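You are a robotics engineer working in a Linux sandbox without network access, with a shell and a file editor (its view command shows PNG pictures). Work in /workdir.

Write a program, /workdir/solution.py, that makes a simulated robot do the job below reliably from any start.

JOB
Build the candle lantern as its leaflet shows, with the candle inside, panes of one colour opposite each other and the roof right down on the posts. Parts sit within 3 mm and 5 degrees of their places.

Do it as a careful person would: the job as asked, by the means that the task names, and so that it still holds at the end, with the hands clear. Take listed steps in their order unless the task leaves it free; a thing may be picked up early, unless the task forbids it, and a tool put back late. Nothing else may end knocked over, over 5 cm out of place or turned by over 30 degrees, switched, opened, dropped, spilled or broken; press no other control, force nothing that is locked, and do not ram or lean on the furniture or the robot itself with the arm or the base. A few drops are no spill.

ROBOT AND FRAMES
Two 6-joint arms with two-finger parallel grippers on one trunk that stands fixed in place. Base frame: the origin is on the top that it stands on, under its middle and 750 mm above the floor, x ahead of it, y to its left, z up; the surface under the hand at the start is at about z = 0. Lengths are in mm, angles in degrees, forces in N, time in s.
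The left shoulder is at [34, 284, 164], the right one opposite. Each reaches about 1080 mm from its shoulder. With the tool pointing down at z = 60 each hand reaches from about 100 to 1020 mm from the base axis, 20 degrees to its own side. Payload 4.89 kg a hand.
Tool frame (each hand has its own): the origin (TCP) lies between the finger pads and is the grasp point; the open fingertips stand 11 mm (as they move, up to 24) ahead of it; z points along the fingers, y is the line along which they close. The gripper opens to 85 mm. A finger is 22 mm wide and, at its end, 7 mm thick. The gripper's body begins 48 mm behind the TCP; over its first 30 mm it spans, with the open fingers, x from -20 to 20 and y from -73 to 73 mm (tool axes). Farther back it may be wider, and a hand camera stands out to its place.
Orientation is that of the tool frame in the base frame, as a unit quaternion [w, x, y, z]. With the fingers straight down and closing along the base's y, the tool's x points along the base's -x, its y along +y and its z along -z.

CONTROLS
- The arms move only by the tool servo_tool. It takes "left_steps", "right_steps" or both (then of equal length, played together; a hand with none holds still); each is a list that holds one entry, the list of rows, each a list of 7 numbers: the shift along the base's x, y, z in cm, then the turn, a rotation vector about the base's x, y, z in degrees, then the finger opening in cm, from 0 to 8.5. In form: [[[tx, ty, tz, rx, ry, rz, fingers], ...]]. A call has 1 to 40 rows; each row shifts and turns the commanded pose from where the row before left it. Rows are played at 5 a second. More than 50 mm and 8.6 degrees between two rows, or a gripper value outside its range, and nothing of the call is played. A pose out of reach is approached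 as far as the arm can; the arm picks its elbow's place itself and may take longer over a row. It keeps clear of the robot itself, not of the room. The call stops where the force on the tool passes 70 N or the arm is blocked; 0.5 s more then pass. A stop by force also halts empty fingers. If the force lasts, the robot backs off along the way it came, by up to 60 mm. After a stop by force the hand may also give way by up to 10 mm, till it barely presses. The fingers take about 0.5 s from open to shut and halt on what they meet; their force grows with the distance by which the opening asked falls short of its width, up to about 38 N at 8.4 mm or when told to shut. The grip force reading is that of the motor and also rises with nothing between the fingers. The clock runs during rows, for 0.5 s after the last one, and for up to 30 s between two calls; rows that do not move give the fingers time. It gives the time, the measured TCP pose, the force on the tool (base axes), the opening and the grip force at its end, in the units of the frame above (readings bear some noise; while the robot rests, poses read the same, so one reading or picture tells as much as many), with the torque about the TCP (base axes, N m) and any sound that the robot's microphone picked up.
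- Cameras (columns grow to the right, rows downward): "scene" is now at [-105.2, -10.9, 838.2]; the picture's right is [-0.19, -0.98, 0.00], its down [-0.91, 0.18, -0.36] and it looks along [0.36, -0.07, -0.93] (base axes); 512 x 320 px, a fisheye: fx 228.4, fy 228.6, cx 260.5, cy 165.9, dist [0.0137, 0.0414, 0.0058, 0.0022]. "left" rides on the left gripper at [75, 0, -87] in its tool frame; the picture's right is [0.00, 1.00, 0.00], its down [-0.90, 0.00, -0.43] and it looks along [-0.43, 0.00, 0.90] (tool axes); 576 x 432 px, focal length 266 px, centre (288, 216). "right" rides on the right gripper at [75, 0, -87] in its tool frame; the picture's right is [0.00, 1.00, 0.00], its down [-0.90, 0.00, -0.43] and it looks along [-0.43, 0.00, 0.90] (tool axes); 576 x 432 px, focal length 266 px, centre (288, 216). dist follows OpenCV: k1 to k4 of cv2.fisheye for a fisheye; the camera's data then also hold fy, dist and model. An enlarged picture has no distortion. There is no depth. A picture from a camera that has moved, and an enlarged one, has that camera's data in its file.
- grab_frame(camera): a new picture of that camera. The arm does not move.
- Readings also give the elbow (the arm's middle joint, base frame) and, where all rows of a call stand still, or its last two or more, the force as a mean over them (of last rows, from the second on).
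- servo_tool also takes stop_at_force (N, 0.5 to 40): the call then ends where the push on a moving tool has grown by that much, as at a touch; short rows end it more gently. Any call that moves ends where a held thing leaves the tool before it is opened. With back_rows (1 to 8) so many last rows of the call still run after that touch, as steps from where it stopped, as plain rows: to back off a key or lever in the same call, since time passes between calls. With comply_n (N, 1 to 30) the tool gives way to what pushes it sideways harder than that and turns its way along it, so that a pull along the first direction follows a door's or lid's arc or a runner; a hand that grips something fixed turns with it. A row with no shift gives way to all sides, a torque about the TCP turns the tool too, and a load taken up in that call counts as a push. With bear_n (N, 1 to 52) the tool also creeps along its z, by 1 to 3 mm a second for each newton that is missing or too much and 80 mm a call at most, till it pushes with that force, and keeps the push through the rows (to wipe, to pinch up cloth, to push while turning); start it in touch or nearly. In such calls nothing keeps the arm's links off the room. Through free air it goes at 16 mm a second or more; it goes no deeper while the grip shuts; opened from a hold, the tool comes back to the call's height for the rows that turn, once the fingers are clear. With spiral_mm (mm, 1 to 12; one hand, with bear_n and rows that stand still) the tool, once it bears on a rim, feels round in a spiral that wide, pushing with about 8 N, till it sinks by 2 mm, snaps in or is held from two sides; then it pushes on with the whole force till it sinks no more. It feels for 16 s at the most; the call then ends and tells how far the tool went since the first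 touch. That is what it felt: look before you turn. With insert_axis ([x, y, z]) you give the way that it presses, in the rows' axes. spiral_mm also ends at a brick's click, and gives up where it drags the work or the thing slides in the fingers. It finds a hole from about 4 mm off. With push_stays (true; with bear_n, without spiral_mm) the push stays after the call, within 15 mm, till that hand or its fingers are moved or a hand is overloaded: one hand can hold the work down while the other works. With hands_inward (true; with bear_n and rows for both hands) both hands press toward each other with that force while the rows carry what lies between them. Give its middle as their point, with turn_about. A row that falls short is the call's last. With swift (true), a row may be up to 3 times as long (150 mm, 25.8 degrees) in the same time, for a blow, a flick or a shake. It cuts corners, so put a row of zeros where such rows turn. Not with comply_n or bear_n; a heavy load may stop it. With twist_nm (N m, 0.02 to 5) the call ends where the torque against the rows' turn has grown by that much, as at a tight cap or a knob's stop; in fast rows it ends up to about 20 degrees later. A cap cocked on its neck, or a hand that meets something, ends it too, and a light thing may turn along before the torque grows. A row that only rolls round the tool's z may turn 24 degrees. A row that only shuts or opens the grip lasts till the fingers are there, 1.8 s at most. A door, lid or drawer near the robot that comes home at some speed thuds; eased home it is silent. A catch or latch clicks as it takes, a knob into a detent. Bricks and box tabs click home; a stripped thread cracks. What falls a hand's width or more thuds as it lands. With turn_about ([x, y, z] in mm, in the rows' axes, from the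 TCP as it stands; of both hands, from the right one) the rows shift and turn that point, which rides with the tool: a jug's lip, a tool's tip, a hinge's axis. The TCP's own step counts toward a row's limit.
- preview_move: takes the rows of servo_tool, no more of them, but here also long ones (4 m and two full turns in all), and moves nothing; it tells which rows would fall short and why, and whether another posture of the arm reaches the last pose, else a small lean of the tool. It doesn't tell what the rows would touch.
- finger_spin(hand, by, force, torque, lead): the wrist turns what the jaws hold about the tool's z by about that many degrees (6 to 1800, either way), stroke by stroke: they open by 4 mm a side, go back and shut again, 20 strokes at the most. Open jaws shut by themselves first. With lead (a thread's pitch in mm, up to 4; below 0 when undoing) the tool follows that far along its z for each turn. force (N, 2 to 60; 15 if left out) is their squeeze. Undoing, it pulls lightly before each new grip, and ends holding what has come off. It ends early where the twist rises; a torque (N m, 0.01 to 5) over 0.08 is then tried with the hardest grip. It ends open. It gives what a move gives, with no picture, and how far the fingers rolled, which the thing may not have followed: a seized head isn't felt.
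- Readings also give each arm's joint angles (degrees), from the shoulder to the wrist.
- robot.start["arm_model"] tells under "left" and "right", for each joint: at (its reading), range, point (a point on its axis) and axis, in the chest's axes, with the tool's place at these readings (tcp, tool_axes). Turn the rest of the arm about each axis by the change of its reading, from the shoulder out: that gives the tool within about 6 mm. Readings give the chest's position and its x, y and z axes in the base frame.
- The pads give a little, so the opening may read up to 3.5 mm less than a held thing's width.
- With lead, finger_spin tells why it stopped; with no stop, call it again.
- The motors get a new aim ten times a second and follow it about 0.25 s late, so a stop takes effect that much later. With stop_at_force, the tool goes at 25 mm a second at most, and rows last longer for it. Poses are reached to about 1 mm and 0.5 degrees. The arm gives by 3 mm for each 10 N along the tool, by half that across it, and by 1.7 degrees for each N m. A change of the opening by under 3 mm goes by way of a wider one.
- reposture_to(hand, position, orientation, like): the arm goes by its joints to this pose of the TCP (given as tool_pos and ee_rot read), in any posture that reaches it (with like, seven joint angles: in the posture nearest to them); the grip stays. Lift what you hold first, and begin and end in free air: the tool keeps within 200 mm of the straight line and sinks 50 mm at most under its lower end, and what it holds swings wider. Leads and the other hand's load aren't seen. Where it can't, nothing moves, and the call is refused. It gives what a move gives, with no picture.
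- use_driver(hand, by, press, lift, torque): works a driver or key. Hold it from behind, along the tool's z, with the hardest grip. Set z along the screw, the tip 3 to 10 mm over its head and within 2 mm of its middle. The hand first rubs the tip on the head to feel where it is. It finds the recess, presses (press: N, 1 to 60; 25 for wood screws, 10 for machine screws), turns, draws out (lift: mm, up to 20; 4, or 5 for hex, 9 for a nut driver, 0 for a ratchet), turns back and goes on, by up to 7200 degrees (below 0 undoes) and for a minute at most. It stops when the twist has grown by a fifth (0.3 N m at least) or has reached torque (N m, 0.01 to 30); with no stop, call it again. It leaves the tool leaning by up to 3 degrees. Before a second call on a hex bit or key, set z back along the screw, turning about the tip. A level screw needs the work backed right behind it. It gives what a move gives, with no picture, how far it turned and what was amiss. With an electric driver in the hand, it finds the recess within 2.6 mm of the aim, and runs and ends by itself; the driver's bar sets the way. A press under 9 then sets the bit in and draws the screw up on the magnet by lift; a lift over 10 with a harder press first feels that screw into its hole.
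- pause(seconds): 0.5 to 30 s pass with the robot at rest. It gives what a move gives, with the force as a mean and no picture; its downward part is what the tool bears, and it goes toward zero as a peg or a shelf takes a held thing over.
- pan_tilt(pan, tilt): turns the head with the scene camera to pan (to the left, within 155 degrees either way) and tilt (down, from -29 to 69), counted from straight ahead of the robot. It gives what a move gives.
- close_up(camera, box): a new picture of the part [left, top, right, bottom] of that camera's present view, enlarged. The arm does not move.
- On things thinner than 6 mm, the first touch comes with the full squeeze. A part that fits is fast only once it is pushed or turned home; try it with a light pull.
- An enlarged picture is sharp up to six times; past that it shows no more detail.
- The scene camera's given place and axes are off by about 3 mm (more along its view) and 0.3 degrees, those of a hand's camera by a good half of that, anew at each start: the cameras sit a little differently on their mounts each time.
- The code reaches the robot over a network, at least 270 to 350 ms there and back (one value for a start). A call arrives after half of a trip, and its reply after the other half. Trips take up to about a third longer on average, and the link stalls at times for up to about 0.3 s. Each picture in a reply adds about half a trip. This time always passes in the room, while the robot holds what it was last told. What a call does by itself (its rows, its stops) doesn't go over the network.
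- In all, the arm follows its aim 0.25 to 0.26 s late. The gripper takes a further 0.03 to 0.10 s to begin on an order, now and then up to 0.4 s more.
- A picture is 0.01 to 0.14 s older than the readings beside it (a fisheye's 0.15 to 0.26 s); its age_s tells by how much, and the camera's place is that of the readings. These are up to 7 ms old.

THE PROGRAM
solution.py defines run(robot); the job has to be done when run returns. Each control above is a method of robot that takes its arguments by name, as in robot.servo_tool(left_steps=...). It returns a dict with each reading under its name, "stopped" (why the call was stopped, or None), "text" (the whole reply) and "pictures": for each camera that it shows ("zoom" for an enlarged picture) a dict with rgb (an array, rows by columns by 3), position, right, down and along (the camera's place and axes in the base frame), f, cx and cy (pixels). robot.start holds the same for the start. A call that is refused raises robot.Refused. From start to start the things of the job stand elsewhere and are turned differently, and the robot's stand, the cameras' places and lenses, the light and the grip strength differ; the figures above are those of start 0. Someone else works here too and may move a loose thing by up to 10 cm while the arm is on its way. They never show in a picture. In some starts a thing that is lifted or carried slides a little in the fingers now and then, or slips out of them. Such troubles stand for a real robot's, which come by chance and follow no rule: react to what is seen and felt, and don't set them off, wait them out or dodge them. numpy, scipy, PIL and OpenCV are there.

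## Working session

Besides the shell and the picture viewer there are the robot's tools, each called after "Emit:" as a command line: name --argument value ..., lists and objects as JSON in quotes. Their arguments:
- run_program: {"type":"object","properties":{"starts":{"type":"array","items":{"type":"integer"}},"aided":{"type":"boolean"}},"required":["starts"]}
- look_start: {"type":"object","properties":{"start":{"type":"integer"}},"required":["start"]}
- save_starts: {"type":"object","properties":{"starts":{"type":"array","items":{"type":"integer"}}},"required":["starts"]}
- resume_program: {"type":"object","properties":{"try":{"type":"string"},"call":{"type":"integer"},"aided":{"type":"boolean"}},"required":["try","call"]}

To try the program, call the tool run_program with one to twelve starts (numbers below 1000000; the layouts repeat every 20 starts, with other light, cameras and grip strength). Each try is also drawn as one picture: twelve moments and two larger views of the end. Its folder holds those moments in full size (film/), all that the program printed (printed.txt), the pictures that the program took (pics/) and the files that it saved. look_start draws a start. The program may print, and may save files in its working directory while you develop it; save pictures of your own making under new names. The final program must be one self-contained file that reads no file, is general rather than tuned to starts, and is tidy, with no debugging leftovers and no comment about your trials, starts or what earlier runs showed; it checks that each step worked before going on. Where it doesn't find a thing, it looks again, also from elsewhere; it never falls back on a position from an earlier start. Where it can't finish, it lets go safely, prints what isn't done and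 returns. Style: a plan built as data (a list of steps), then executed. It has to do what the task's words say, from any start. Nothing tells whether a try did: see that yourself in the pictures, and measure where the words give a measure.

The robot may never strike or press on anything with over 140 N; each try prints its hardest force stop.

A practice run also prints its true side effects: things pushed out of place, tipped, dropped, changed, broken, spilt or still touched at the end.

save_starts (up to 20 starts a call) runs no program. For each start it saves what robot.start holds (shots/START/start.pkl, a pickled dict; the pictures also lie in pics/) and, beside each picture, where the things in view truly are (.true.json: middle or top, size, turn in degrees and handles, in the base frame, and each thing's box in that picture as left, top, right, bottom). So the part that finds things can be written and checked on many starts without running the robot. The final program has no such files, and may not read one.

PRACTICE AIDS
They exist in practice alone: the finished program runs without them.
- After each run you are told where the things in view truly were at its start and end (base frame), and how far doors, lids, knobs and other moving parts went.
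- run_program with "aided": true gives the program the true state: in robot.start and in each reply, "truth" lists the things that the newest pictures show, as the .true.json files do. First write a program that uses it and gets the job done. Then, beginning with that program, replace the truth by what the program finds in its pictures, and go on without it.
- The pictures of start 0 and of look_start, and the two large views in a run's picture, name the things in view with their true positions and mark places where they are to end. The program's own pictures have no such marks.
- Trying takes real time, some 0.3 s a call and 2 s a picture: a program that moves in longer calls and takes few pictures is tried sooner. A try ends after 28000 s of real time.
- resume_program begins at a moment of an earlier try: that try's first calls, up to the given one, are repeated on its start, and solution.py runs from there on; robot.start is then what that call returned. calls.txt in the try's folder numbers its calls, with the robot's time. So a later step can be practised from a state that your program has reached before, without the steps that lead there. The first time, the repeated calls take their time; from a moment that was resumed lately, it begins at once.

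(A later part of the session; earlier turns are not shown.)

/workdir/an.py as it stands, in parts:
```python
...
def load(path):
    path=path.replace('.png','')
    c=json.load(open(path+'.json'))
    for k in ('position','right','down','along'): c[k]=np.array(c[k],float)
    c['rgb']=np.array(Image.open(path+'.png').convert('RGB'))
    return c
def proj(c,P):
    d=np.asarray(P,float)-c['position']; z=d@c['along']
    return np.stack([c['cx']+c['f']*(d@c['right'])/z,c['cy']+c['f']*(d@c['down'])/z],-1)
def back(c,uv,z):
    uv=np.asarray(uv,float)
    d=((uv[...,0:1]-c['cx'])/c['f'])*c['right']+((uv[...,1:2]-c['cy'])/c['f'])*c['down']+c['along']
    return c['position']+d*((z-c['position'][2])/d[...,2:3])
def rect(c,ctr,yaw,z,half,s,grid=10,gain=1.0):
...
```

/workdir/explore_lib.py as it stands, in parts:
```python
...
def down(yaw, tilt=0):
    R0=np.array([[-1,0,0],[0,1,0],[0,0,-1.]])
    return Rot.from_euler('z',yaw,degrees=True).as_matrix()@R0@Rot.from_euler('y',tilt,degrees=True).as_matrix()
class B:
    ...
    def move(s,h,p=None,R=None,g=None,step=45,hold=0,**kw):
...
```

View /workdir/pics/a.png

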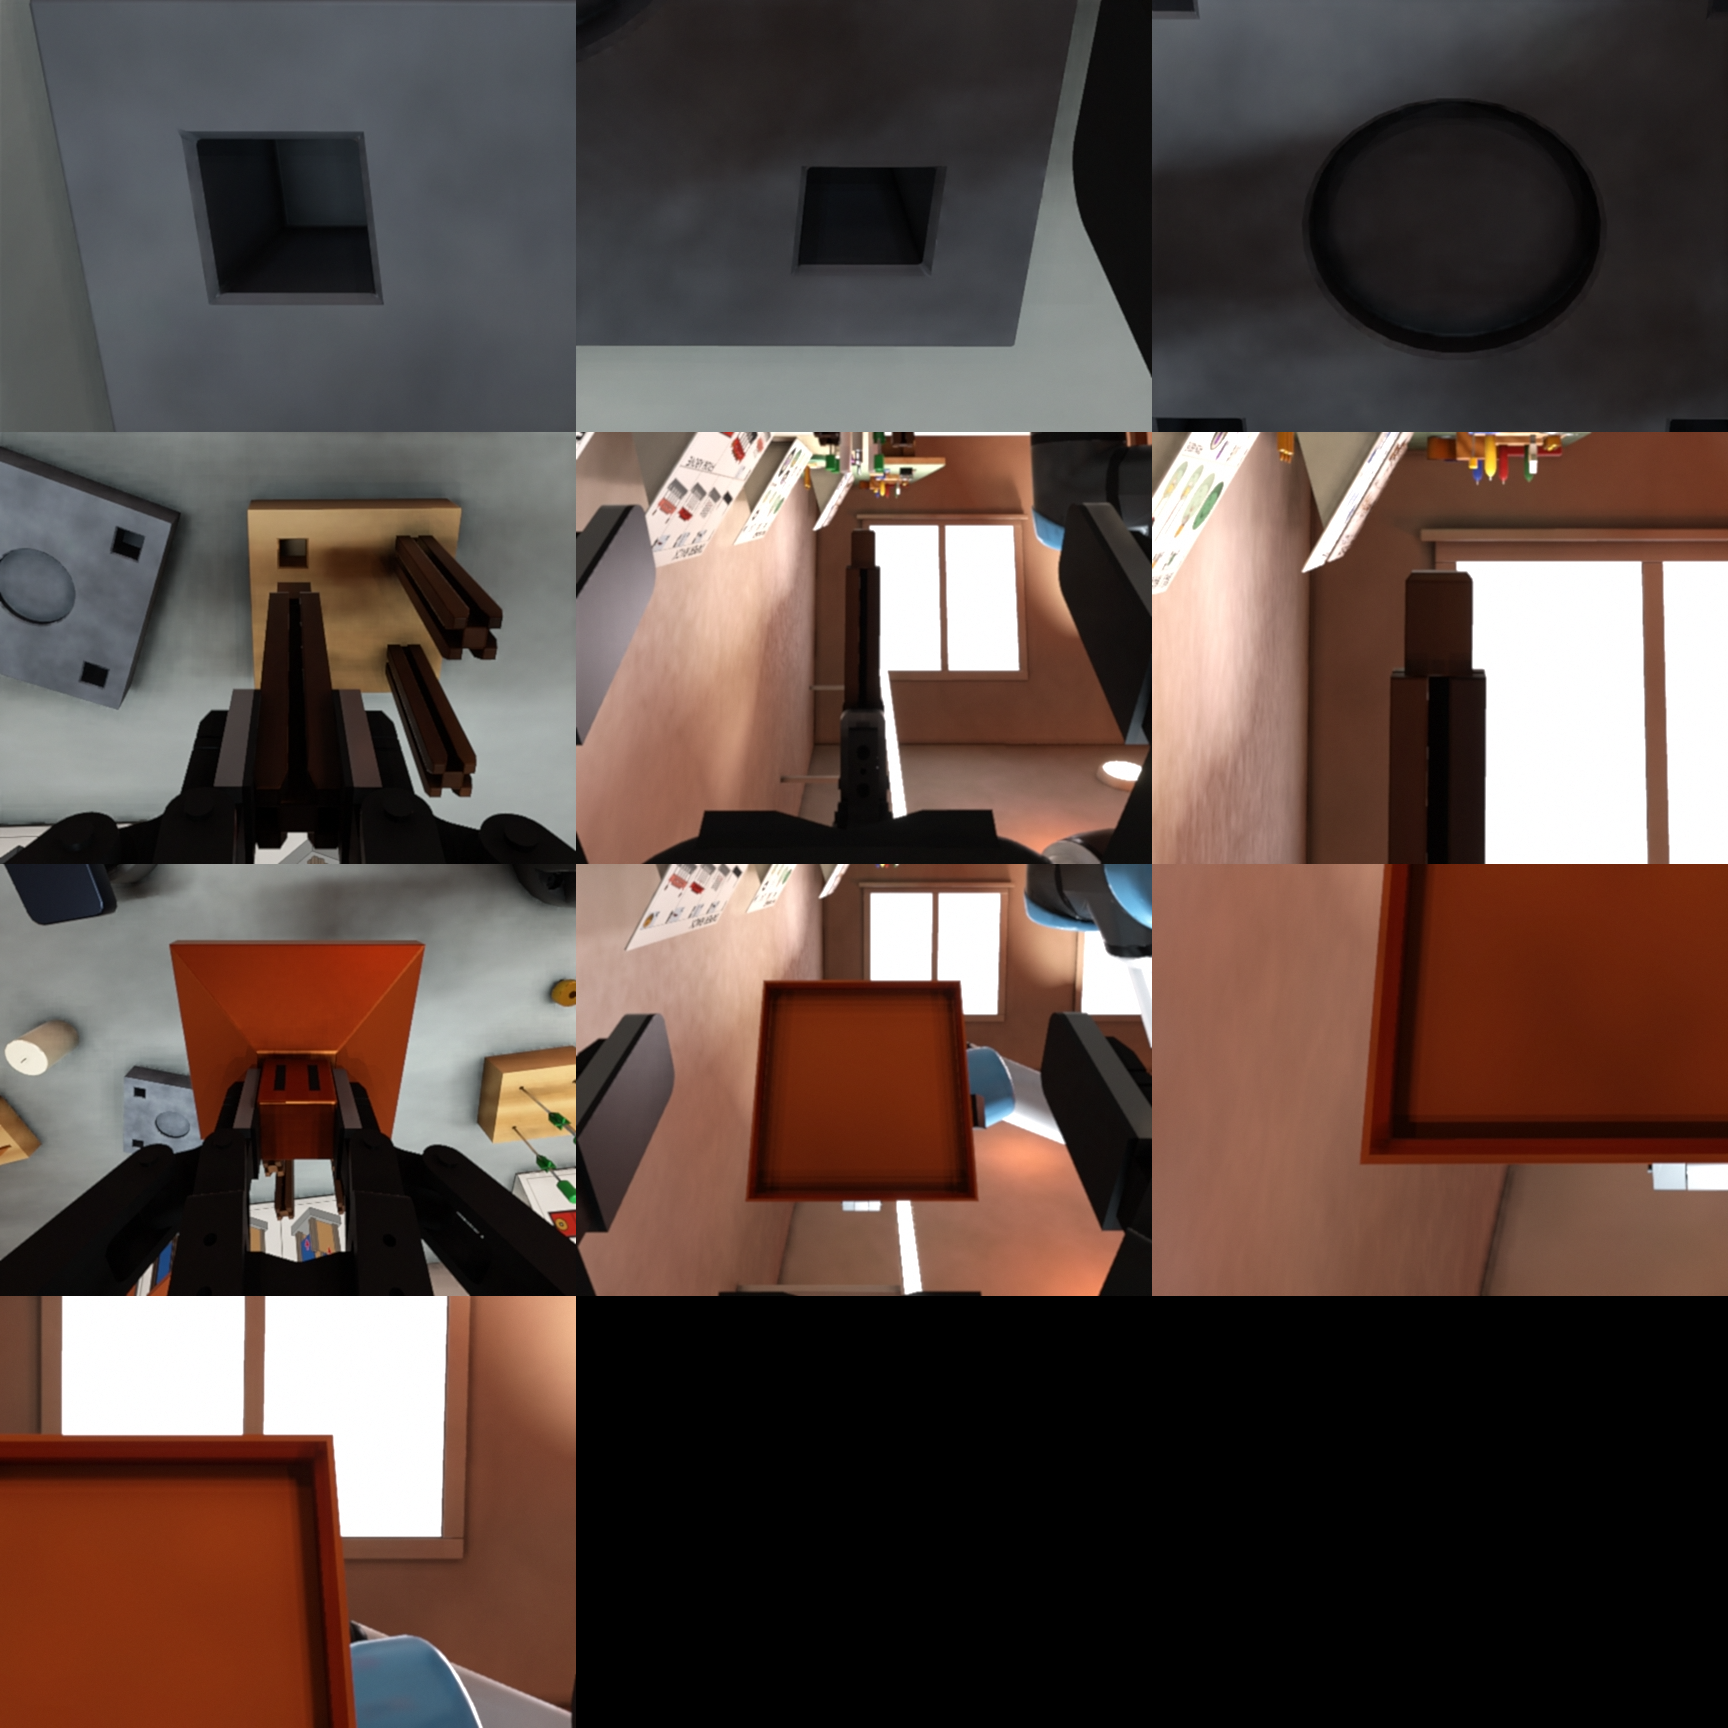

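```bash
cd /workdir; cat > t1.py <<'E'
from an import *
d='runs/006_start0/pics/'
Rz=Rot.from_euler('z',-22,degrees=True).as_matrix()
c0=np.array([313,-35,28])
a=rect(load(d+'038_zoom'),(c0+Rz@[-37,-38,0])[:2],-22,28,10,28,grid=2,gain=2.)
b=rect(load(d+'043_zoom'),(c0+Rz@[3,2,0])[:2],-22,28,25,11.2,grid=5,gain=3.5)
# post side: plane y=-9-1.9
c=load(d+'058_zoom')
def rectp(c,o,ex,ey,half,s,grid,gain=1.):
    n=int(2*half*s); a=(np.arange(n)+.5)/s-half
    X,Y=np.meshgrid(a,-a)
    P=np.array(o)+X[...,None]*np.array(ex)+Y[...,None]*np.array(ey)
    uv=(proj(c,P)-0.5).astype(np.float32)
    im=cv2.remap(c['rgb'],uv[...,0],uv[...,1],cv2.INTER_CUBIC); im=np.clip(im*gain,0,255).astype(np.uint8)
    for g in np.arange(-(half//grid)*grid,half+1,grid):
        k=int((g+half)*s)
        if 0<=k<n:
            im[k,::4]=(0,255,0); im[::4,k]=(0,255,0)
            cv2.putText(im,str(int(g)),(k+2,12),0,0.4,(255,255,0)); cv2.putText(im,str(int(-g)),(2,k-2),0,0.4,(255,255,0))
    return im
e=rectp(c,[330,-1.9-7,208],[1,0,0],[0,0,1],16,17.5,2,2.5)
Image.fromarray(np.hstack([a,b,e])).save('pics/a.png')
E
python3 t1.py
```

```text
(no output)
```

View /workdir/pics/a.png

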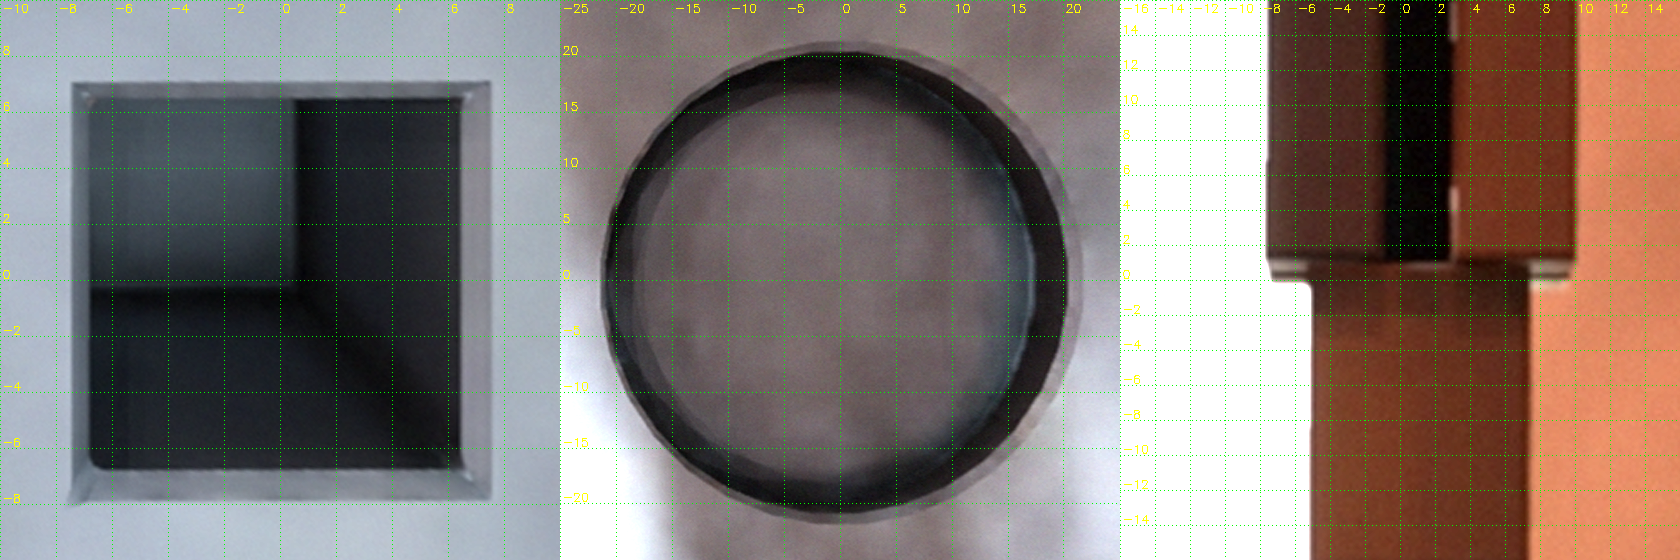

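```bash
mkdir -p /workdir/src; cd /workdir; cat > src/a_geom.py <<'E'
import itertools
from dataclasses import dataclass, field

import cv2
import numpy as np
from scipy.optimize import least_squares
from scipy.spatial import ConvexHull
from scipy.spatial.transform import Rotation

# ---------------------------------------------------------------- frames (mm, degrees)

X, Y, Z = np.eye(3)


def turn(vector):
    """Rotation matrix of a rotation vector."""
    return Rotation.from_rotvec(np.array(vector, float), degrees=True).as_matrix()


def turn_vector(matrix):
    return Rotation.from_matrix(matrix).as_rotvec(degrees=True)


def wrap(angle, period=360.0):
    return (angle + period / 2) % period - period / 2


def unit(vector):
    return vector / np.maximum(np.linalg.norm(vector, axis=-1, keepdims=True), 1e-9)


class Pose:
    """A place p and axes R (as columns)."""

    def __init__(self, p=(0, 0, 0), R=np.eye(3)):
        self.p, self.R = np.array(p, float), np.array(R, float)

    def __call__(self, points):
        return np.asarray(points, float) @ self.R.T + self.p

    def __mul__(self, other):
        return Pose(self(other.p), self.R @ other.R)

    def inverse(self):
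        return Pose(-self.R.T @ self.p, self.R.T)

    def shifted(self, by):
        return Pose(self.p + by, self.R)

    def at_height(self, z):
        return Pose([self.p[0], self.p[1], z], self.R)

    def nudged(self, step):
        """The pose after a shift and a turn (six numbers) in its own axes."""
        return self * Pose(step[:3], turn(step[3:]))

    @property
    def yaw(self):
        return np.degrees(np.arctan2(self.R[1, 0] - self.R[0, 1], self.R[0, 0] + self.R[1, 1]))

    @property
    def tilt(self):
        return np.degrees(np.arccos(np.clip(self.R[2, 2], -1, 1)))


def upright(x, y, z=0.0, yaw=0.0):
    return Pose([x, y, z], turn(Z * yaw))


def angle_between(a, b):
    return np.linalg.norm(turn_vector(a.R @ b.R.T))


E
cat > t2.py <<'E'
exec(open('src/a_geom.py').read())
import pickle
cal=pickle.load(open('runs/005_start0/cal.pkl','rb'))
# socket inner edges
pts=[];tan=[]
for sx in(-40,40):
  for sy in(-40,40):
    for k in range(4):
      R=turn(Z*90*k)
      for a in np.linspace(-5,5,9):
        pts.append(np.array([sx,sy,27.2])+R@[6.65,a,0]); tan.append(R@Y)
for k in range(4):
    R=turn(Z*90*k)
    for a in np.linspace(-54,54,30):
        pts.append(R@[57.8,a,27.8]); tan.append(R@Y)
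pts=np.array(pts);tan=np.array(tan)
def proj(cam,c,P):
    q=cam.inverse()(P); return q[:,:2]/q[:,2:]*c['f']+[c['cx'],c['cy']]
def camof(c):
    return Pose(c['position'],Rotation.from_matrix(np.array([c['right'],c['down'],c['along']]).T).as_matrix())
obs=[]
for h,p,R,c,j in cal:
    img=cv2.GaussianBlur(np.log(c['rgb'].astype(np.float32)+10),(0,0),0.8)
    cam=camof(c); pose=upright(313,-35,0,-22)
    for L in (14,6,3,2):
        uv=proj(cam,c,pose(pts)); t=unit(proj(cam,c,pose(pts+tan))-uv); n=t[:,::-1]*[1,-1]
        d=np.arange(-L-1,L+1.1,0.25)
        g=uv[:,None]+d[None,:,None]*n[:,None]-0.5
        pr=sum(cv2.remap(img,(g[...,0]+k*t[:,None,0]).astype(np.float32),(g[...,1]+k*t[:,None,1]).astype(np.float32),cv2.INTER_CUBIC) for k in(-1,0,1))/3
        s=np.linalg.norm(pr[:,4:]-pr[:,:-4],axis=-1); dd=d[2:-2]
        k=s.argmax(1); m=uv+dd[k,None]*n; w=np.minimum(s.max(1)/0.1,1)
        f=lambda x:((proj(cam,c,pose.nudged([x[0],x[1],0,0,0,x[2]])(pts))-m)*n).sum(1)*w
        x=least_squares(f,np.zeros(3),loss='cauchy',f_scale=L/6).x
        pose=pose.nudged([x[0],x[1],0,0,0,x[2]])
    print(h,np.round(pose.p[:2],2),round(pose.yaw,2),np.round(np.median(abs(f(np.zeros(3)))),2))
    obs.append((h,Pose(p,R),cam,c,m,n,w))
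NOM=Pose([75,0,-88],np.array([[0,1,0],[-0.9028,0,-0.4301],[-0.4301,0,0.9028]]).T)
for hand in('left','right'):
  for mode in('cam','tool'):
    O=[o for o in obs if o[0]==hand]
    def res(x,sep=False):
        r=[]
        for h,T,cam,c,m,n,w in O:
            C=(cam*NOM.inverse() if mode=='cam' else T).nudged([*x[3:6],0,0,0])*NOM.nudged([0,0,0,*x[6:9]])
            r.append(((proj(C,c,upright(313+x[0],-35+x[1],x[9],-22+x[2])(pts))-m)*n).sum(1)*w)
        return r if sep else np.concatenate(r+[x[9:10]*0.01])
    s=least_squares(res,np.zeros(10),loss='cauchy',f_scale=0.5)
    print(hand,mode,np.round(s.x,2),round(s.cost,1),[round(float(np.median(abs(r))),2) for r in res(s.x,True)])
E
python3 t2.py
```

```text
left [315.94 -33.1 ] -21.94 0.41
left [316.17 -37.09] -21.93 0.36
left [312.84 -37.49] -21.92 0.32
left [316.24 -37.17] -21.89 0.49
left [316.05 -33.17] -21.98 0.46
left [312.55 -33.49] -21.81 0.39
left [311.91 -33.48] -21.81 0.28
left [311.83 -33.26] -21.83 0.25
right [312.12 -37.09] -21.68 0.58
right [314.85 -35.05] -21.65 0.42
right [313.4  -32.47] -21.87 0.53
right [314.7  -35.09] -21.69 0.54
right [312.39 -36.83] -21.72 0.75
right [310.67 -34.51] -21.74 0.49
right [310.55 -34.31] -21.78 0.36
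right [310.5  -33.99] -21.76 0.24
left cam [  1.23  -0.23   0.41   1.46  -1.73 -16.17   0.05  -0.06  -0.38  16.78] 169.7 [0.32, 0.43, 0.38, 0.31, 0.32, 0.5, 0.37, 0.26]
left tool [ 0.41 -0.17  0.39  1.75 -2.03  2.9  -0.01  0.04 -0.39 -2.54] 162.6 [0.4, 0.34, 0.35, 0.32, 0.29, 0.35, 0.4, 0.27]
right cam [ -0.36   0.26  -3.76  -0.26   7.11  17.02  -0.19  -1.66   3.65 -15.84] 175.9 [0.41, 0.37, 0.48, 0.49, 0.41, 0.38, 0.37, 0.37]
right tool [  0.39  -0.19  -3.38   0.09   6.57  12.77  -0.24  -1.47   3.24 -11.13] 177.1 [0.39, 0.39, 0.51, 0.43, 0.42, 0.35, 0.37, 0.28]
```

```bash
cd /workdir; cat >> t2.py <<'E'
print()
for hand in('left','right'):
  for usef in (0,1):
    O=[o for o in obs if o[0]==hand]
    def res(x,sep=False):
        r=[]
        for h,T,cam,c,m,n,w in O:
            C=T*NOM.nudged(x[3:9]); c2=dict(c); c2['f']=c['f']*(1+x[9]/100*usef)
            P=pts.copy(); inner=np.arange(len(pts))<144
            nrm=np.cross(tan,Z)
            P=P+nrm*np.where(inner,x[10],x[11])[:,None]
            r.append(((proj(C,c2,upright(313+x[0],-35+x[1],0,-22+x[2])(P))-m)*n).sum(1)*w)
        return r if sep else np.concatenate(r+[x[3:6]/2,x[6:9]/0.25,x[9:10]*0.01])
    s=least_squares(res,np.zeros(12),loss='cauchy',f_scale=0.5)
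    print(hand,np.round(s.x,2),round(s.cost,1),[round(float(np.median(abs(r))),2) for r in res(s.x,True)])
E
python3 t2.py | tail -4
python3 - <<'E'
import pickle,numpy as np
s=pickle.load(open('/workdir/shots/0/start.pkl','rb'))
import sys; sys.path.insert(0,'/workdir')
from an import *
# mast foot in scene zoom
c=load('/workdir/runs/003_start0/pics/006_zoom')
for z in (0,30,60): print(back(c,[[340,470],[420,456]],z))
c=load('/workdir/runs/006_start0/pics/073_zoom')
print(c['position'])
for z in (0,30,60): print(back(c,[[30,58],[112,50],[5,5]],z))
E
```

```text
left [ 0.42 -0.17  0.06 -1.52 -1.76 -0.61 -0.01 -0.11 -0.09 -0.   -0.04  0.09] 158.5 [0.44, 0.33, 0.33, 0.29, 0.24, 0.35, 0.44, 0.23]
left [ 0.42 -0.17  0.35 -1.88 -1.64 -1.26  0.01  0.   -0.35  0.35 -0.04  0.09] 157.1 [0.42, 0.35, 0.33, 0.29, 0.24, 0.32, 0.41, 0.27]
right [ 0.4  -0.22 -2.86  5.94 -0.94  1.19 -0.26 -1.25  2.8  -0.   -0.16  0.12] 153.7 [0.27, 0.36, 0.38, 0.29, 0.27, 0.28, 0.35, 0.3]
right [ 0.4  -0.21 -2.6   5.61 -1.01  1.53 -0.28 -1.14  2.56 -0.19 -0.16  0.12] 153.3 [0.28, 0.35, 0.36, 0.3, 0.26, 0.26, 0.36, 0.29]
[[ 99.69449681  32.63778108   0.        ]
 [ 98.69668314 -23.38590494   0.        ]]
[[ 92.36112184  31.0795212   30.        ]
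 [ 91.3990209  -22.93902216  30.        ]]
[[ 85.02774686  29.52126132  60.        ]
 [ 84.10135865 -22.49213937  60.        ]]
[ 77.5 150.8 332.4]
[[  70.89188434 -107.6807219     0.        ]
 [  76.21000737  -25.42666448    0.        ]
 [  24.33258579 -107.1854828     0.        ]]
[[ 71.48828467 -84.35213689  30.        ]
 [ 76.3264327   -9.52173086  30.        ]
 [ 29.13108888 -83.90159446  30.        ]]
[[ 72.084685   -61.02355188  60.        ]
 [ 76.44285802   6.38320275  60.        ]
 [ 33.92959196 -60.61770612  60.        ]]
```

```bash
cd /workdir; cat explore_lib.py > solution.py; cat >> solution.py <<'E'
def run(robot):
    b=B(robot)
    b.move('left',[525,195,400]); b.move('left',[450,420,400],down(-15))
    b.move('right',[566,-418,400]); b.move('right',[450,-400,400],down(15))
    def prev(h,pts):
        p,R=b.pose(h); rows=[]
        for q,yaw in pts:
            R1=down(yaw); rv=Rot.from_matrix(R1@R.T).as_rotvec(degrees=True)
            rows.append([float(v) for v in [*((np.array(q)-p)/10),*rv,5.0]]); p=np.array(q,float); R=R1
        t=time.time()
        r=robot.preview_move(**{h+'_steps':[rows]})
        print(h,pts[-1],'|',r['text'].replace('\n',' / '),'%.1f'%(time.time()-t))
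        return r
    r=prev('right',[([300,-200,250],0),([22,-205,250],60),([22,-205,42],60)])
    print({k:v for k,v in r.items() if k!='truth'})
    for h,q in (('right',(22,-205)),('left',(22,-205)),('right',(51,-165)),('right',(80,-68)),('left',(80,-68)),('right',(119,-227)),('right',(93,-236)),('left',(93,-236)),('left',(55,129)),('left',(174,211)),('right',(177,-305)),('right',(190,-383)),('right',(240,-480))):
        for yaw in (-120,-60,0,60,120,170):
            prev(h,[([330,-100 if h=='right' else 100,250],yaw/2),([*q,250],yaw),([*q,42 if q[1]>-300 else 100],yaw)])
E
```

```text
(no output)
```

Emit:
run_program --starts '[0]' --aided true

```text
start 0: the program ran to its end; ended at 33 s after 83 calls; force stops 0; side effects: none; picture: runs/007_start0/film.png
truly, at the start (base frame, mm): lantern base middle [313.0, -35.0, 14.0], turned 158.0 degrees; lantern post middle [357.0, 99.0, 69.0], turned -91.0 degrees; lantern post middle [358.0, 159.0, 69.0], turned -91.0 degrees; lantern post middle [298.0, 159.0, 69.0], turned -91.0 degrees; lantern post middle [297.0, 99.0, 69.0], turned -91.0 degrees; lantern pane middle [225.0, -298.0, 56.0], turned -82.0 degrees; lantern pane middle [320.0, -286.0, 56.0], turned -82.0 degrees; lantern pane middle [272.0, -292.0, 56.0], turned -82.0 degrees; lantern candle middle [188.0, -136.0, 28.0], turned -6.0 degrees; lantern roof middle [154.0, 138.0, 32.0], turned 171.0 degrees; wick rod middle [369.0, 366.0, 71.0], turned 90.0 degrees; lantern leaflet middle [595.0, -35.0, 133.0], turned -89.0 degrees; wick rod middle [313.0, 368.0, 71.0], turned 90.0 degrees; wick rod middle [367.0, 422.0, 71.0], turned 90.0 degrees; post block middle [328.0, 129.0, 14.0], turned -91.0 degrees; rod block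 middle [340.0, 395.0, 20.0], turned -90.0 degrees
truly, at the end (base frame, mm): lantern base middle [313.0, -35.0, 14.0], turned 158.0 degrees; lantern post middle [357.0, 99.0, 69.0], turned -91.0 degrees; lantern post middle [358.0, 159.0, 69.0], turned -91.0 degrees; lantern post middle [298.0, 159.0, 69.0], turned -91.0 degrees; lantern post middle [297.0, 99.0, 69.0], turned -91.0 degrees; lantern pane middle [225.0, -298.0, 56.0], turned -82.0 degrees; lantern pane middle [320.0, -286.0, 56.0], turned -82.0 degrees; lantern pane middle [272.0, -292.0, 56.0], turned -82.0 degrees; lantern candle middle [188.0, -136.0, 28.0], turned -6.0 degrees; lantern roof middle [154.0, 138.0, 32.0], turned 171.0 degrees; wick rod middle [367.0, 422.0, 71.0], turned 90.0 degrees; wick rod middle [369.0, 366.0, 71.0], turned 90.0 degrees; wick rod middle [313.0, 368.0, 71.0], turned 90.0 degrees; rod block middle [340.0, 395.0, 20.0], turned -90.0 degrees; taper rack leaflet middle [589.0, 620.0, 133.0], turned -90.0 degrees; rack base middle [340.0, 620.0, 59.0], turned -90.0 degrees
t the base axes) 0.8
right ([190, -383, 100], 60) | right hand would fall short: row 2, 3 (row 2: the arm would meet the robot's body; short by 31.0 mm and 3.0 degrees; no clear posture reaches the last pose from here; it does with the tool turned by [-26.0, 15.0, 0.0] degrees about the base axes) 0.8
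right ([190, -383, 100], 120) | right hand would fall short: row 2, 3 (row 2: joint 6 at its end (1 is at the shoulder); short by 4.0 mm and 1.0 degrees; no clear posture reaches the last pose from here) 0.7
right ([190, -383, 100], 170) | right hand would fall short: row 2, 3 (row 2: joint 6 at its end (1 is at the shoulder); short by 54.0 mm and 14.0 degrees; no clear posture reaches the last pose from here; it does with the tool turned by [-30.0, 5.0, 0.0] degrees about the base axes) 0.6
right ([240, -480, 100], -120) | right hand would fall short: row 2, 3 (row 2: the arm would meet the robot's body; short by 4.0 mm and 1.0 degrees; no clear posture reaches the last pose from here; it does with the tool turned by [8.0, 13.0, 0.0] degrees about the base axes) 0.6
right ([240, -480, 100], -60) | right hand would fall short: row 2, 3 (row 2: the arm would meet the robot's body; short by 5.0 mm and 0.0 degrees; no clear posture reaches the last pose from here; it does with the tool turned by [-7.0, 13.0, 0.0] degrees about the base axes) 0.7
right ([240, -480, 100], 0) | right hand would fall short: row 2, 3 (row 2: the arm would meet the robot's body; short by 5.0 mm and 0.0 degrees; no clear posture reaches the last pose from here; it does with the tool turned by [-11.0, 11.0, 0.0] degrees about the base axes) 0.6
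right ([240, -480, 100], 60) | right hand would fall short: row 2, 3 (row 2: the arm would meet the robot's body; short by 3.0 mm and 0.0 degrees; no clear posture reaches the last pose from here; it does with the tool turned by [-13.0, 8.0, 0.0] degrees about the base axes) 0.6
right ([240, -480, 100], 120) | right hand would fall short: row 2, 3 (row 2: joint 6 at its end (1 is at the shoulder); short by 18.0 mm and 3.0 degrees; no clear posture reaches the last pose from here; it does with the tool turned by [-14.0, 4.0, 0.0] degrees about the base axes) 0.5
right ([240, -480, 100], 170) | right hand would fall short: row 2, 3 (row 2: joint 6 at its end (1 is at the shoulder); short by 103.0 mm and 22.0 degrees; no clear posture reaches the last pose from here; it does with the tool turned by [-15.0, 3.0, 0.0] degrees about the base axes) 0.6
```

```bash
cd /workdir; sed -n 5,6p runs/007_start0/printed.txt | cut -c1-900; tail -n +7 runs/007_start0/printed.txt | sed -e 's/hand would fall short://; s/degrees about the base axes//; s/no clear posture reaches the last pose from here/NOPOST/; s/it does with the tool turned by/LEAN/; s/the arm would meet//; s/(1 is at the shoulder)//; s/ degrees//g' | cut -c1-170 | head -66
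```

```text
right ([22, -205, 42], 60) | right hand would fall short: row 3 (row 3: the arm would meet the robot's body; short by 49.0 mm and 0.0 degrees; no clear posture reaches the last pose from here; it does with the tool turned by [-8.0, -13.0, 0.0] degrees about the base axes) 1.1
{'stopped': None, 'text': "right hand would fall short: row 3 (row 3: the arm would meet the robot's body; short by 49.0 mm and 0.0 degrees; no clear posture reaches the last pose from here; it does with the tool turned by [-8.0, -13.0, 0.0] degrees about the base axes)", 'right hand would fall short': "row 3 (row 3: the arm would meet the robot's body; short by 49.0 mm and 0.0 degrees; no clear posture reaches the last pose from here; it does with the tool turned by [-8.0, -13.0, 0.0] degrees about the base axes)", 'pictures': {}}
right ([22, -205, 42], -120) | right  row 2, 3 (row 2: joint 6 at its end ; short by 20.0 mm and 4.0; another posture of the arm reaches the last pose) 0.4
right ([22, -205, 42], -60) | right  row 3 (row 3:  the robot's body; short by 16.0 mm and 0.0; NOPOST; LEAN [-7.0, 13.0, 0.0] ) 0.4
right ([22, -205, 42], 0) | right  row 3 (row 3:  the robot's body; short by 16.0 mm and 0.0; NOPOST; LEAN [-15.0, 0.0, 0.0] ) 0.4
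right ([22, -205, 42], 60) | right  row 3 (row 3:  the robot's body; short by 56.0 mm and 0.0; NOPOST; LEAN [-8.0, -13.0, 0.0] ) 0.4
right ([22, -205, 42], 120) | right  row 3 (row 3:  the robot's body; short by 16.0 mm and 0.0; NOPOST; LEAN [7.0, -13.0, 0.0] ) 0.5
right ([22, -205, 42], 170) | right  row 3 (row 3:  the robot's body; short by 14.0 mm and 0.0; NOPOST; LEAN [9.0, -12.0, 0.0] ) 0.5
left ([22, -205, 42], -120) | left  row 2, 3 (row 2:  the other arm; short by 93.0 mm and 13.0; NOPOST; LEAN [-29.0, -8.0, 0.0] ) 0.6
left ([22, -205, 42], -60) | left  row 2, 3 (row 2:  the other arm; short by 93.0 mm and 6.0; NOPOST; LEAN [-8.0, -29.0, 0.0] ) 0.8
left ([22, -205, 42], 0) | left  row 2, 3 (row 2:  the other arm; short by 93.0 mm and 0.0; NOPOST; LEAN [0.0, -30.0, 0.0] ) 0.8
left ([22, -205, 42], 60) | left  row 2, 3 (row 2:  the other arm; short by 96.0 mm and 6.0; NOPOST; LEAN [-26.0, 15.0, 0.0] ) 0.8
left ([22, -205, 42], 120) | left  row 2, 3 (row 2: joint 6 at its end ; short by 114.0 mm and 16.0; NOPOST) 0.6
left ([22, -205, 42], 170) | left  row 2, 3 (row 2: joint 6 at its end ; short by 255.0 mm and 50.0; NOPOST) 0.7
right ([51, -165, 42], -120) | right  row 2, 3 (row 2: joint 6 at its end ; short by 15.0 mm and 3.0; another posture of the arm reaches the last pose) 0.6
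right ([51, -165, 42], -60) | every row is in reach 0.5
right ([51, -165, 42], 0) | every row is in reach 0.5
right ([51, -165, 42], 60) | every row is in reach 1.1
right ([51, -165, 42], 120) | every row is in reach 0.5
right ([51, -165, 42], 170) | every row is in reach 0.5
right ([80, -68, 42], -120) | right  row 2, 3 (row 2: joint 6 at its end ; short by 25.0 mm and 6.0; NOPOST; LEAN [15.0, 26.0, 0.0] ) 0.6
right ([80, -68, 42], -60) | every row is in reach 0.5
right ([80, -68, 42], 0) | every row is in reach 0.6
right ([80, -68, 42], 60) | right  row 3 (row 3:  the robot's body; short by 26.0 mm and 0.0; NOPOST; LEAN [15.0, 26.0, 0.0] ) 0.4
right ([80, -68, 42], 120) | every row is in reach 0.3
right ([80, -68, 42], 170) | every row is in reach 0.5
left ([80, -68, 42], -120) | left  row 3 (row 3:  the robot's body; short by 23.0 mm and 0.0; NOPOST; LEAN [15.0, 26.0, 0.0] ) 0.6
left ([80, -68, 42], -60) | every row is in reach 0.5
left ([80, -68, 42], 0) | every row is in reach 0.5
left ([80, -68, 42], 60) | left  row 3 (row 3:  the robot's body; short by 23.0 mm and 0.0; NOPOST; LEAN [15.0, 26.0, 0.0] ) 0.6
left ([80, -68, 42], 120) | left  row 2, 3 (row 2: joint 6 at its end ; short by 51.0 mm and 11.0; another posture of the arm reaches the last pose) 0.4
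left ([80, -68, 42], 170) | left  row 2, 3 (row 2: joint 6 at its end ; short by 161.0 mm and 45.0; another posture of the arm reaches the last pose) 0.6
right ([119, -227, 42], -120) | right  row 3 (row 3:  the robot's body; short by 25.0 mm and 0.0; NOPOST; LEAN [4.0, -14.0, 0.0] ) 0.6
right ([119, -227, 42], -60) | right  row 3 (row 3:  the robot's body; short by 117.0 mm and 0.0; NOPOST; LEAN [-7.0, 13.0, 0.0] ) 0.6
right ([119, -227, 42], 0) | right  row 3 (row 3:  the robot's body; short by 68.0 mm and 0.0; NOPOST; LEAN [-15.0, 0.0, 0.0] ) 1.3
right ([119, -227, 42], 60) | right  row 3 (row 3:  the robot's body; short by 78.0 mm and 0.0; NOPOST; LEAN [-14.0, -4.0, 0.0] ) 0.6
right ([119, -227, 42], 120) | right  row 3 (row 3:  the robot's body; short by 120.0 mm and 0.0; NOPOST; LEAN [-13.0, -7.0, 0.0] ) 0.7
right ([119, -227, 42], 170) | right  row 3 (row 3:  the robot's body; short by 26.0 mm and 0.0; NOPOST; LEAN [-3.0, -15.0, 0.0] ) 0.6
right ([93, -236, 42], -120) | right  row 3 (row 3:  the robot's body; short by 80.0 mm and 0.0; NOPOST; LEAN [-8.0, -13.0, 0.0] ) 0.6
right ([93, -236, 42], -60) | right  row 3 (row 3:  the robot's body; short by 161.0 mm and 0.0; NOPOST; LEAN [-4.0, -14.0, 0.0] ) 0.6
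right ([93, -236, 42], 0) | right  row 3 (row 3:  the robot's body; short by 88.0 mm and 0.0; NOPOST; LEAN [-15.0, 0.0, 0.0] ) 0.6
right ([93, -236, 42], 60) | right  row 3 (row 3:  the robot's body; short by 102.0 mm and 0.0; NOPOST; LEAN [-14.0, -4.0, 0.0] ) 0.7
right ([93, -236, 42], 120) | right  row 3 (row 3:  the robot's body; short by 166.0 mm and 0.0; NOPOST; LEAN [-4.0, -14.0, 0.0] ) 0.7
right ([93, -236, 42], 170) | right  row 3 (row 3:  the robot's body; short by 108.0 mm and 0.0; NOPOST; LEAN [-3.0, -15.0, 0.0] ) 0.5
left ([93, -236, 42], -120) | left  row 2, 3 (row 2:  the other arm; short by 55.0 mm and 8.0; NOPOST) 0.5
left ([93, -236, 42], -60) | left  row 2, 3 (row 2:  the other arm; short by 85.0 mm and 6.0; NOPOST) 0.8
left ([93, -236, 42], 0) | left  row 2, 3 (row 2:  the other arm; short by 85.0 mm and 0.0; NOPOST) 0.8
left ([93, -236, 42], 60) | left  row 2, 3 (row 2:  the other arm; short by 93.0 mm and 6.0; NOPOST) 0.7
left ([93, -236, 42], 120) | left  row 2, 3 (row 2: joint 6 at its end ; short by 89.0 mm and 14.0; NOPOST) 0.6
left ([93, -236, 42], 170) | left  row 2, 3 (row 2: joint 6 at its end ; short by 236.0 mm and 48.0; NOPOST) 0.7
left ([55, 129, 42], -120) | every row is in reach 0.9
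left ([55, 129, 42], -60) | every row is in reach 0.4
left ([55, 129, 42], 0) | every row is in reach 0.4
left ([55, 129, 42], 60) | every row is in reach 0.4
left ([55, 129, 42], 120) | left  row 2, 3 (row 2: joint 6 at its end ; short by 21.0 mm and 4.0; another posture of the arm reaches the last pose) 0.4
left ([55, 129, 42], 170) | left  row 2, 3 (row 2: joint 6 at its end ; short by 126.0 mm and 39.0; another posture of the arm reaches the last pose) 0.4
left ([174, 211, 42], -120) | every row is in reach 0.5
left ([174, 211, 42], -60) | every row is in reach 0.4
left ([174, 211, 42], 0) | every row is in reach 0.4
left ([174, 211, 42], 60) | every row is in reach 0.5
left ([174, 211, 42], 120) | every row is in reach 0.5
left ([174, 211, 42], 170) | left  row 2, 3 (row 2: joint 6 at its end ; short by 51.0 mm and 23.0; another posture of the arm reaches the last pose) 0.6
right ([177, -305, 100], -120) | right  row 3 (row 3:  the robot's body; short by 145.0 mm and 0.0; NOPOST; LEAN [-14.0, -4.0, 0.0] ) 0.6
right ([177, -305, 100], -60) | right  row 3 (row 3:  the robot's body; short by 138.0 mm and 0.0; NOPOST; LEAN [-14.0, 4.0, 0.0] ) 0.5
right ([177, -305, 100], 0) | right  row 3 (row 3:  the robot's body; short by 89.0 mm and 0.0; NOPOST; LEAN [-30.0, 0.0, 0.0] ) 0.6
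right ([177, -305, 100], 60) | right  row 3 (row 3:  the robot's body; short by 145.0 mm and 0.0; NOPOST; LEAN [-29.0, -8.0, 0.0] ) 0.4
right ([177, -305, 100], 120) | right  row 3 (row 3:  the robot's body; short by 138.0 mm and 0.0; NOPOST; LEAN [-14.0, 4.0, 0.0] ) 1.3
right ([177, -305, 100], 170) | right  row 2, 3 (row 2: joint 6 at its end ; short by 4.0 mm and 1.0; NOPOST; LEAN [-12.0, -9.0, 0.0] ) 0.6
```

```bash
cd /workdir; cat explore_lib.py > solution.py; cat >> solution.py <<'E'
def run(robot):
    b=B(robot)
    b.move('left',[525,195,400]); b.move('left',[450,420,400],down(-15))
    b.move('right',[566,-418,400]); b.move('right',[450,-350,400],down(15))
    def prev(h,pts):
        p,R=b.pose(h); rows=[]
        for q,yaw,lean in pts:
            R1=down(yaw,lean); rv=Rot.from_matrix(R1@R.T).as_rotvec(degrees=True)
            rows.append([float(v) for v in [*((np.array(q)-p)/10),*rv,3.0]]); p=np.array(q,float); R=R1
        t=robot.preview_move(**{h+'_steps':[rows]})['text']
        if 'every row' in t: return 'ok  '
        import re
        m=re.search(r'row (\d+): (.*?); short by ([\d.]+)',t)
        return (m.group(1)+('J' if 'joint' in m.group(2) else 'B' if 'body' in m.group(2) else 'O' if 'other' in m.group(2) else '?')+m.group(3).split('.')[0]).ljust(4) if m else t
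    L=(-50,-40,-30,-20,-10,0,10,20,30,40,50)
    print('lean',L)
    for q,py in (((191,-381),-67),((236,-363),-67),((177,-305),-82),((201,-331),-63),((238,-422),-108),((171,-254),-69),((174,-241),-97),((280,-480),-90),((200,-420),-90)):
        head=np.degrees(np.arctan2(q[1]+420,q[0]-60)-np.arcsin(127/np.hypot(q[1]+420,q[0]-60)))
        for yaw in (py,py+180):
            print(q,yaw,round(head),[prev('right',[([350,-300,300],yaw/2,0),([*q,230],yaw,l),([*q,104],yaw,l)]) for l in L])
E
```

```text
(no output)
```

Emit:
run_program --starts '[0]' --aided true

```text
start 0: the program ran to its end; ended at 70 s after 202 calls; force stops 0; side effects: none; picture: runs/008_start0/film.png
truly, at the start (base frame, mm): lantern base middle [313.0, -35.0, 14.0], turned 158.0 degrees; lantern post middle [357.0, 99.0, 69.0], turned -91.0 degrees; lantern post middle [358.0, 159.0, 69.0], turned -91.0 degrees; lantern post middle [298.0, 159.0, 69.0], turned -91.0 degrees; lantern post middle [297.0, 99.0, 69.0], turned -91.0 degrees; lantern pane middle [225.0, -298.0, 56.0], turned -82.0 degrees; lantern pane middle [320.0, -286.0, 56.0], turned -82.0 degrees; lantern pane middle [272.0, -292.0, 56.0], turned -82.0 degrees; lantern candle middle [188.0, -136.0, 28.0], turned -6.0 degrees; lantern roof middle [154.0, 138.0, 32.0], turned 171.0 degrees; wick rod middle [369.0, 366.0, 71.0], turned 90.0 degrees; lantern leaflet middle [595.0, -35.0, 133.0], turned -89.0 degrees; wick rod middle [313.0, 368.0, 71.0], turned 90.0 degrees; wick rod middle [367.0, 422.0, 71.0], turned 90.0 degrees; post block middle [328.0, 129.0, 14.0], turned -91.0 degrees; rod block middle [340.0, 395.0, 20.0], turned -90.0 degrees
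truly, at the end (base frame, mm): lantern base middle [313.0, -35.0, 14.0], turned 158.0 degrees; lantern post middle [357.0, 99.0, 69.0], turned -91.0 degrees; lantern post middle [358.0, 159.0, 69.0], turned -91.0 degrees; lantern post middle [298.0, 159.0, 69.0], turned -91.0 degrees; lantern post middle [297.0, 99.0, 69.0], turned -91.0 degrees; lantern pane middle [225.0, -298.0, 56.0], turned -82.0 degrees; lantern pane middle [320.0, -286.0, 56.0], turned -82.0 degrees; lantern pane middle [272.0, -292.0, 56.0], turned -82.0 degrees; lantern candle middle [188.0, -136.0, 28.0], turned -6.0 degrees; lantern roof middle [154.0, 138.0, 32.0], turned 171.0 degrees; wick rod middle [367.0, 422.0, 71.0], turned 90.0 degrees; wick rod middle [369.0, 366.0, 71.0], turned 90.0 degrees; wick rod middle [313.0, 368.0, 71.0], turned 90.0 degrees; rod block middle [340.0, 395.0, 20.0], turned -90.0 degrees; taper rack leaflet middle [589.0, 620.0, 133.0], turned -90.0 degrees; pane block middle [248.0, -295.0, 13.0], turned -82.0 degrees
84.9 0.1 t 1.1 None [] 1.1s
left -> [450. 420. 400.] got [452.  419.8 397.8] dR [-0.1   0.13  0.07] F [-0.5, 0.1, 0.5] T [-0.01, 0.0, 0.0] w 84.9 0.1 t 3.2 None [] 2.1s
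right -> [ 566. -418.  400.] got [ 565.9 -417.5  398.2] dR [ 0.   -0.11  0.  ] F [0.2, 0.4, 0.3] T [0.01, -0.02, -0.02] w 85.2 0.0 t 4.6 None [] 1.3s
right -> [ 450. -350.  400.] got [ 451.9 -352.5  402.5] dR [-0.03  0.23 -0.18] F [0.2, -0.7, -0.3] T [-0.04, 0.09, -0.02] w 85.2 0.0 t 6.2 None [] 1.5s
lean (-50, -40, -30, -20, -10, 0, 10, 20, 30, 40, 50)
(191, -381) -67 -52 ['3B108', '3B107', '3B109', '3B119', '2B4 ', '2B18', '2B28', '2B34', '2B37', '2B41', '2B46']
(191, -381) 113 -52 ['2B69', '2B62', '2B56', '2B48', '2B40', '2B24', '2B3 ', '3B119', '3B107', '3B107', '3B109']
(236, -363) -67 -25 ['ok  ', 'ok  ', 'ok  ', 'ok  ', 'ok  ', '3B39', '3B122', '2B6 ', '2B11', '2B15', '2B18']
(236, -363) 113 -25 ['2B29', '2B22', '2B16', '2B9 ', '3B121', '3B37', 'ok  ', 'ok  ', 'ok  ', 'ok  ', 'ok  ']
(177, -305) -82 -6 ['ok  ', 'ok  ', 'ok  ', 'ok  ', '3B79', '2B14', '2B36', '2B46', '2B55', '2B61', '2B67']
(177, -305) 98 -6 ['2B76', '2B70', '2B62', '2B51', '2B38', '2B15', '3B82', 'ok  ', 'ok  ', 'ok  ', 'ok  ']
(201, -331) -63 -17 ['ok  ', 'ok  ', 'ok  ', 'ok  ', '3B44', '3B126', '2B17', '2B24', '2B29', '2B34', '2B38']
(201, -331) 117 -17 ['2B52', '2B45', '2B37', '2B30', '2B21', '3B126', '3B43', 'ok  ', 'ok  ', 'ok  ', 'ok  ']
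(238, -422) -108 -46 ['ok  ', 'ok  ', 'ok  ', 'ok  ', '3B49', '3B124', '2B22', '2B34', '2B46', '2B52', '2B60']
(238, -422) 72 -46 ['2B79', '2B67', '2B54', '2B42', '2B25', '3B124', '3B47', 'ok  ', 'ok  ', 'ok  ', 'ok  ']
(171, -254) -69 17 ['ok  ', 'ok  ', 'ok  ', 'ok  ', 'ok  ', '3B68', '2B7 ', '2B28', '2B40', '2B49', '2B57']
(171, -254) 111 17 ['2B67', '2B58', '2B47', '2B33', '2B8 ', '3B68', 'ok  ', 'ok  ', 'ok  ', 'ok  ', 'ok  ']
(174, -241) -97 21 ['ok  ', 'ok  ', 'ok  ', 'ok  ', 'ok  ', 'ok  ', '3B102', '2B23', '2B45', '2B57', '2B68']
(174, -241) 83 21 ['2B65', '2?47', '2B41', '2B20', '3B109', 'ok  ', 'ok  ', 'ok  ', 'ok  ', 'ok  ', 'ok  ']
(280, -480) -90 -49 ['3B9 ', '3B5 ', 'ok  ', 'ok  ', 'ok  ', 'ok  ', 'ok  ', 'ok  ', 'ok  ', 'ok  ', 'ok  ']
(280, -480) 90 -49 ['ok  ', 'ok  ', 'ok  ', 'ok  ', 'ok  ', 'ok  ', 'ok  ', 'ok  ', 'ok  ', '3B4 ', '3B7 ']
(200, -420) -90 -65 ['3B97', '3B97', '3B100', '3B110', '3B125', '2B23', '2B40', '2B50', '2B57', '2B65', '2B71']
(200, -420) 90 -65 ['2B90', '2B82', '2B73', '2B61', '2B51', '2B33', '3B125', '3B113', '3B102', '3B100', '3B98']
```

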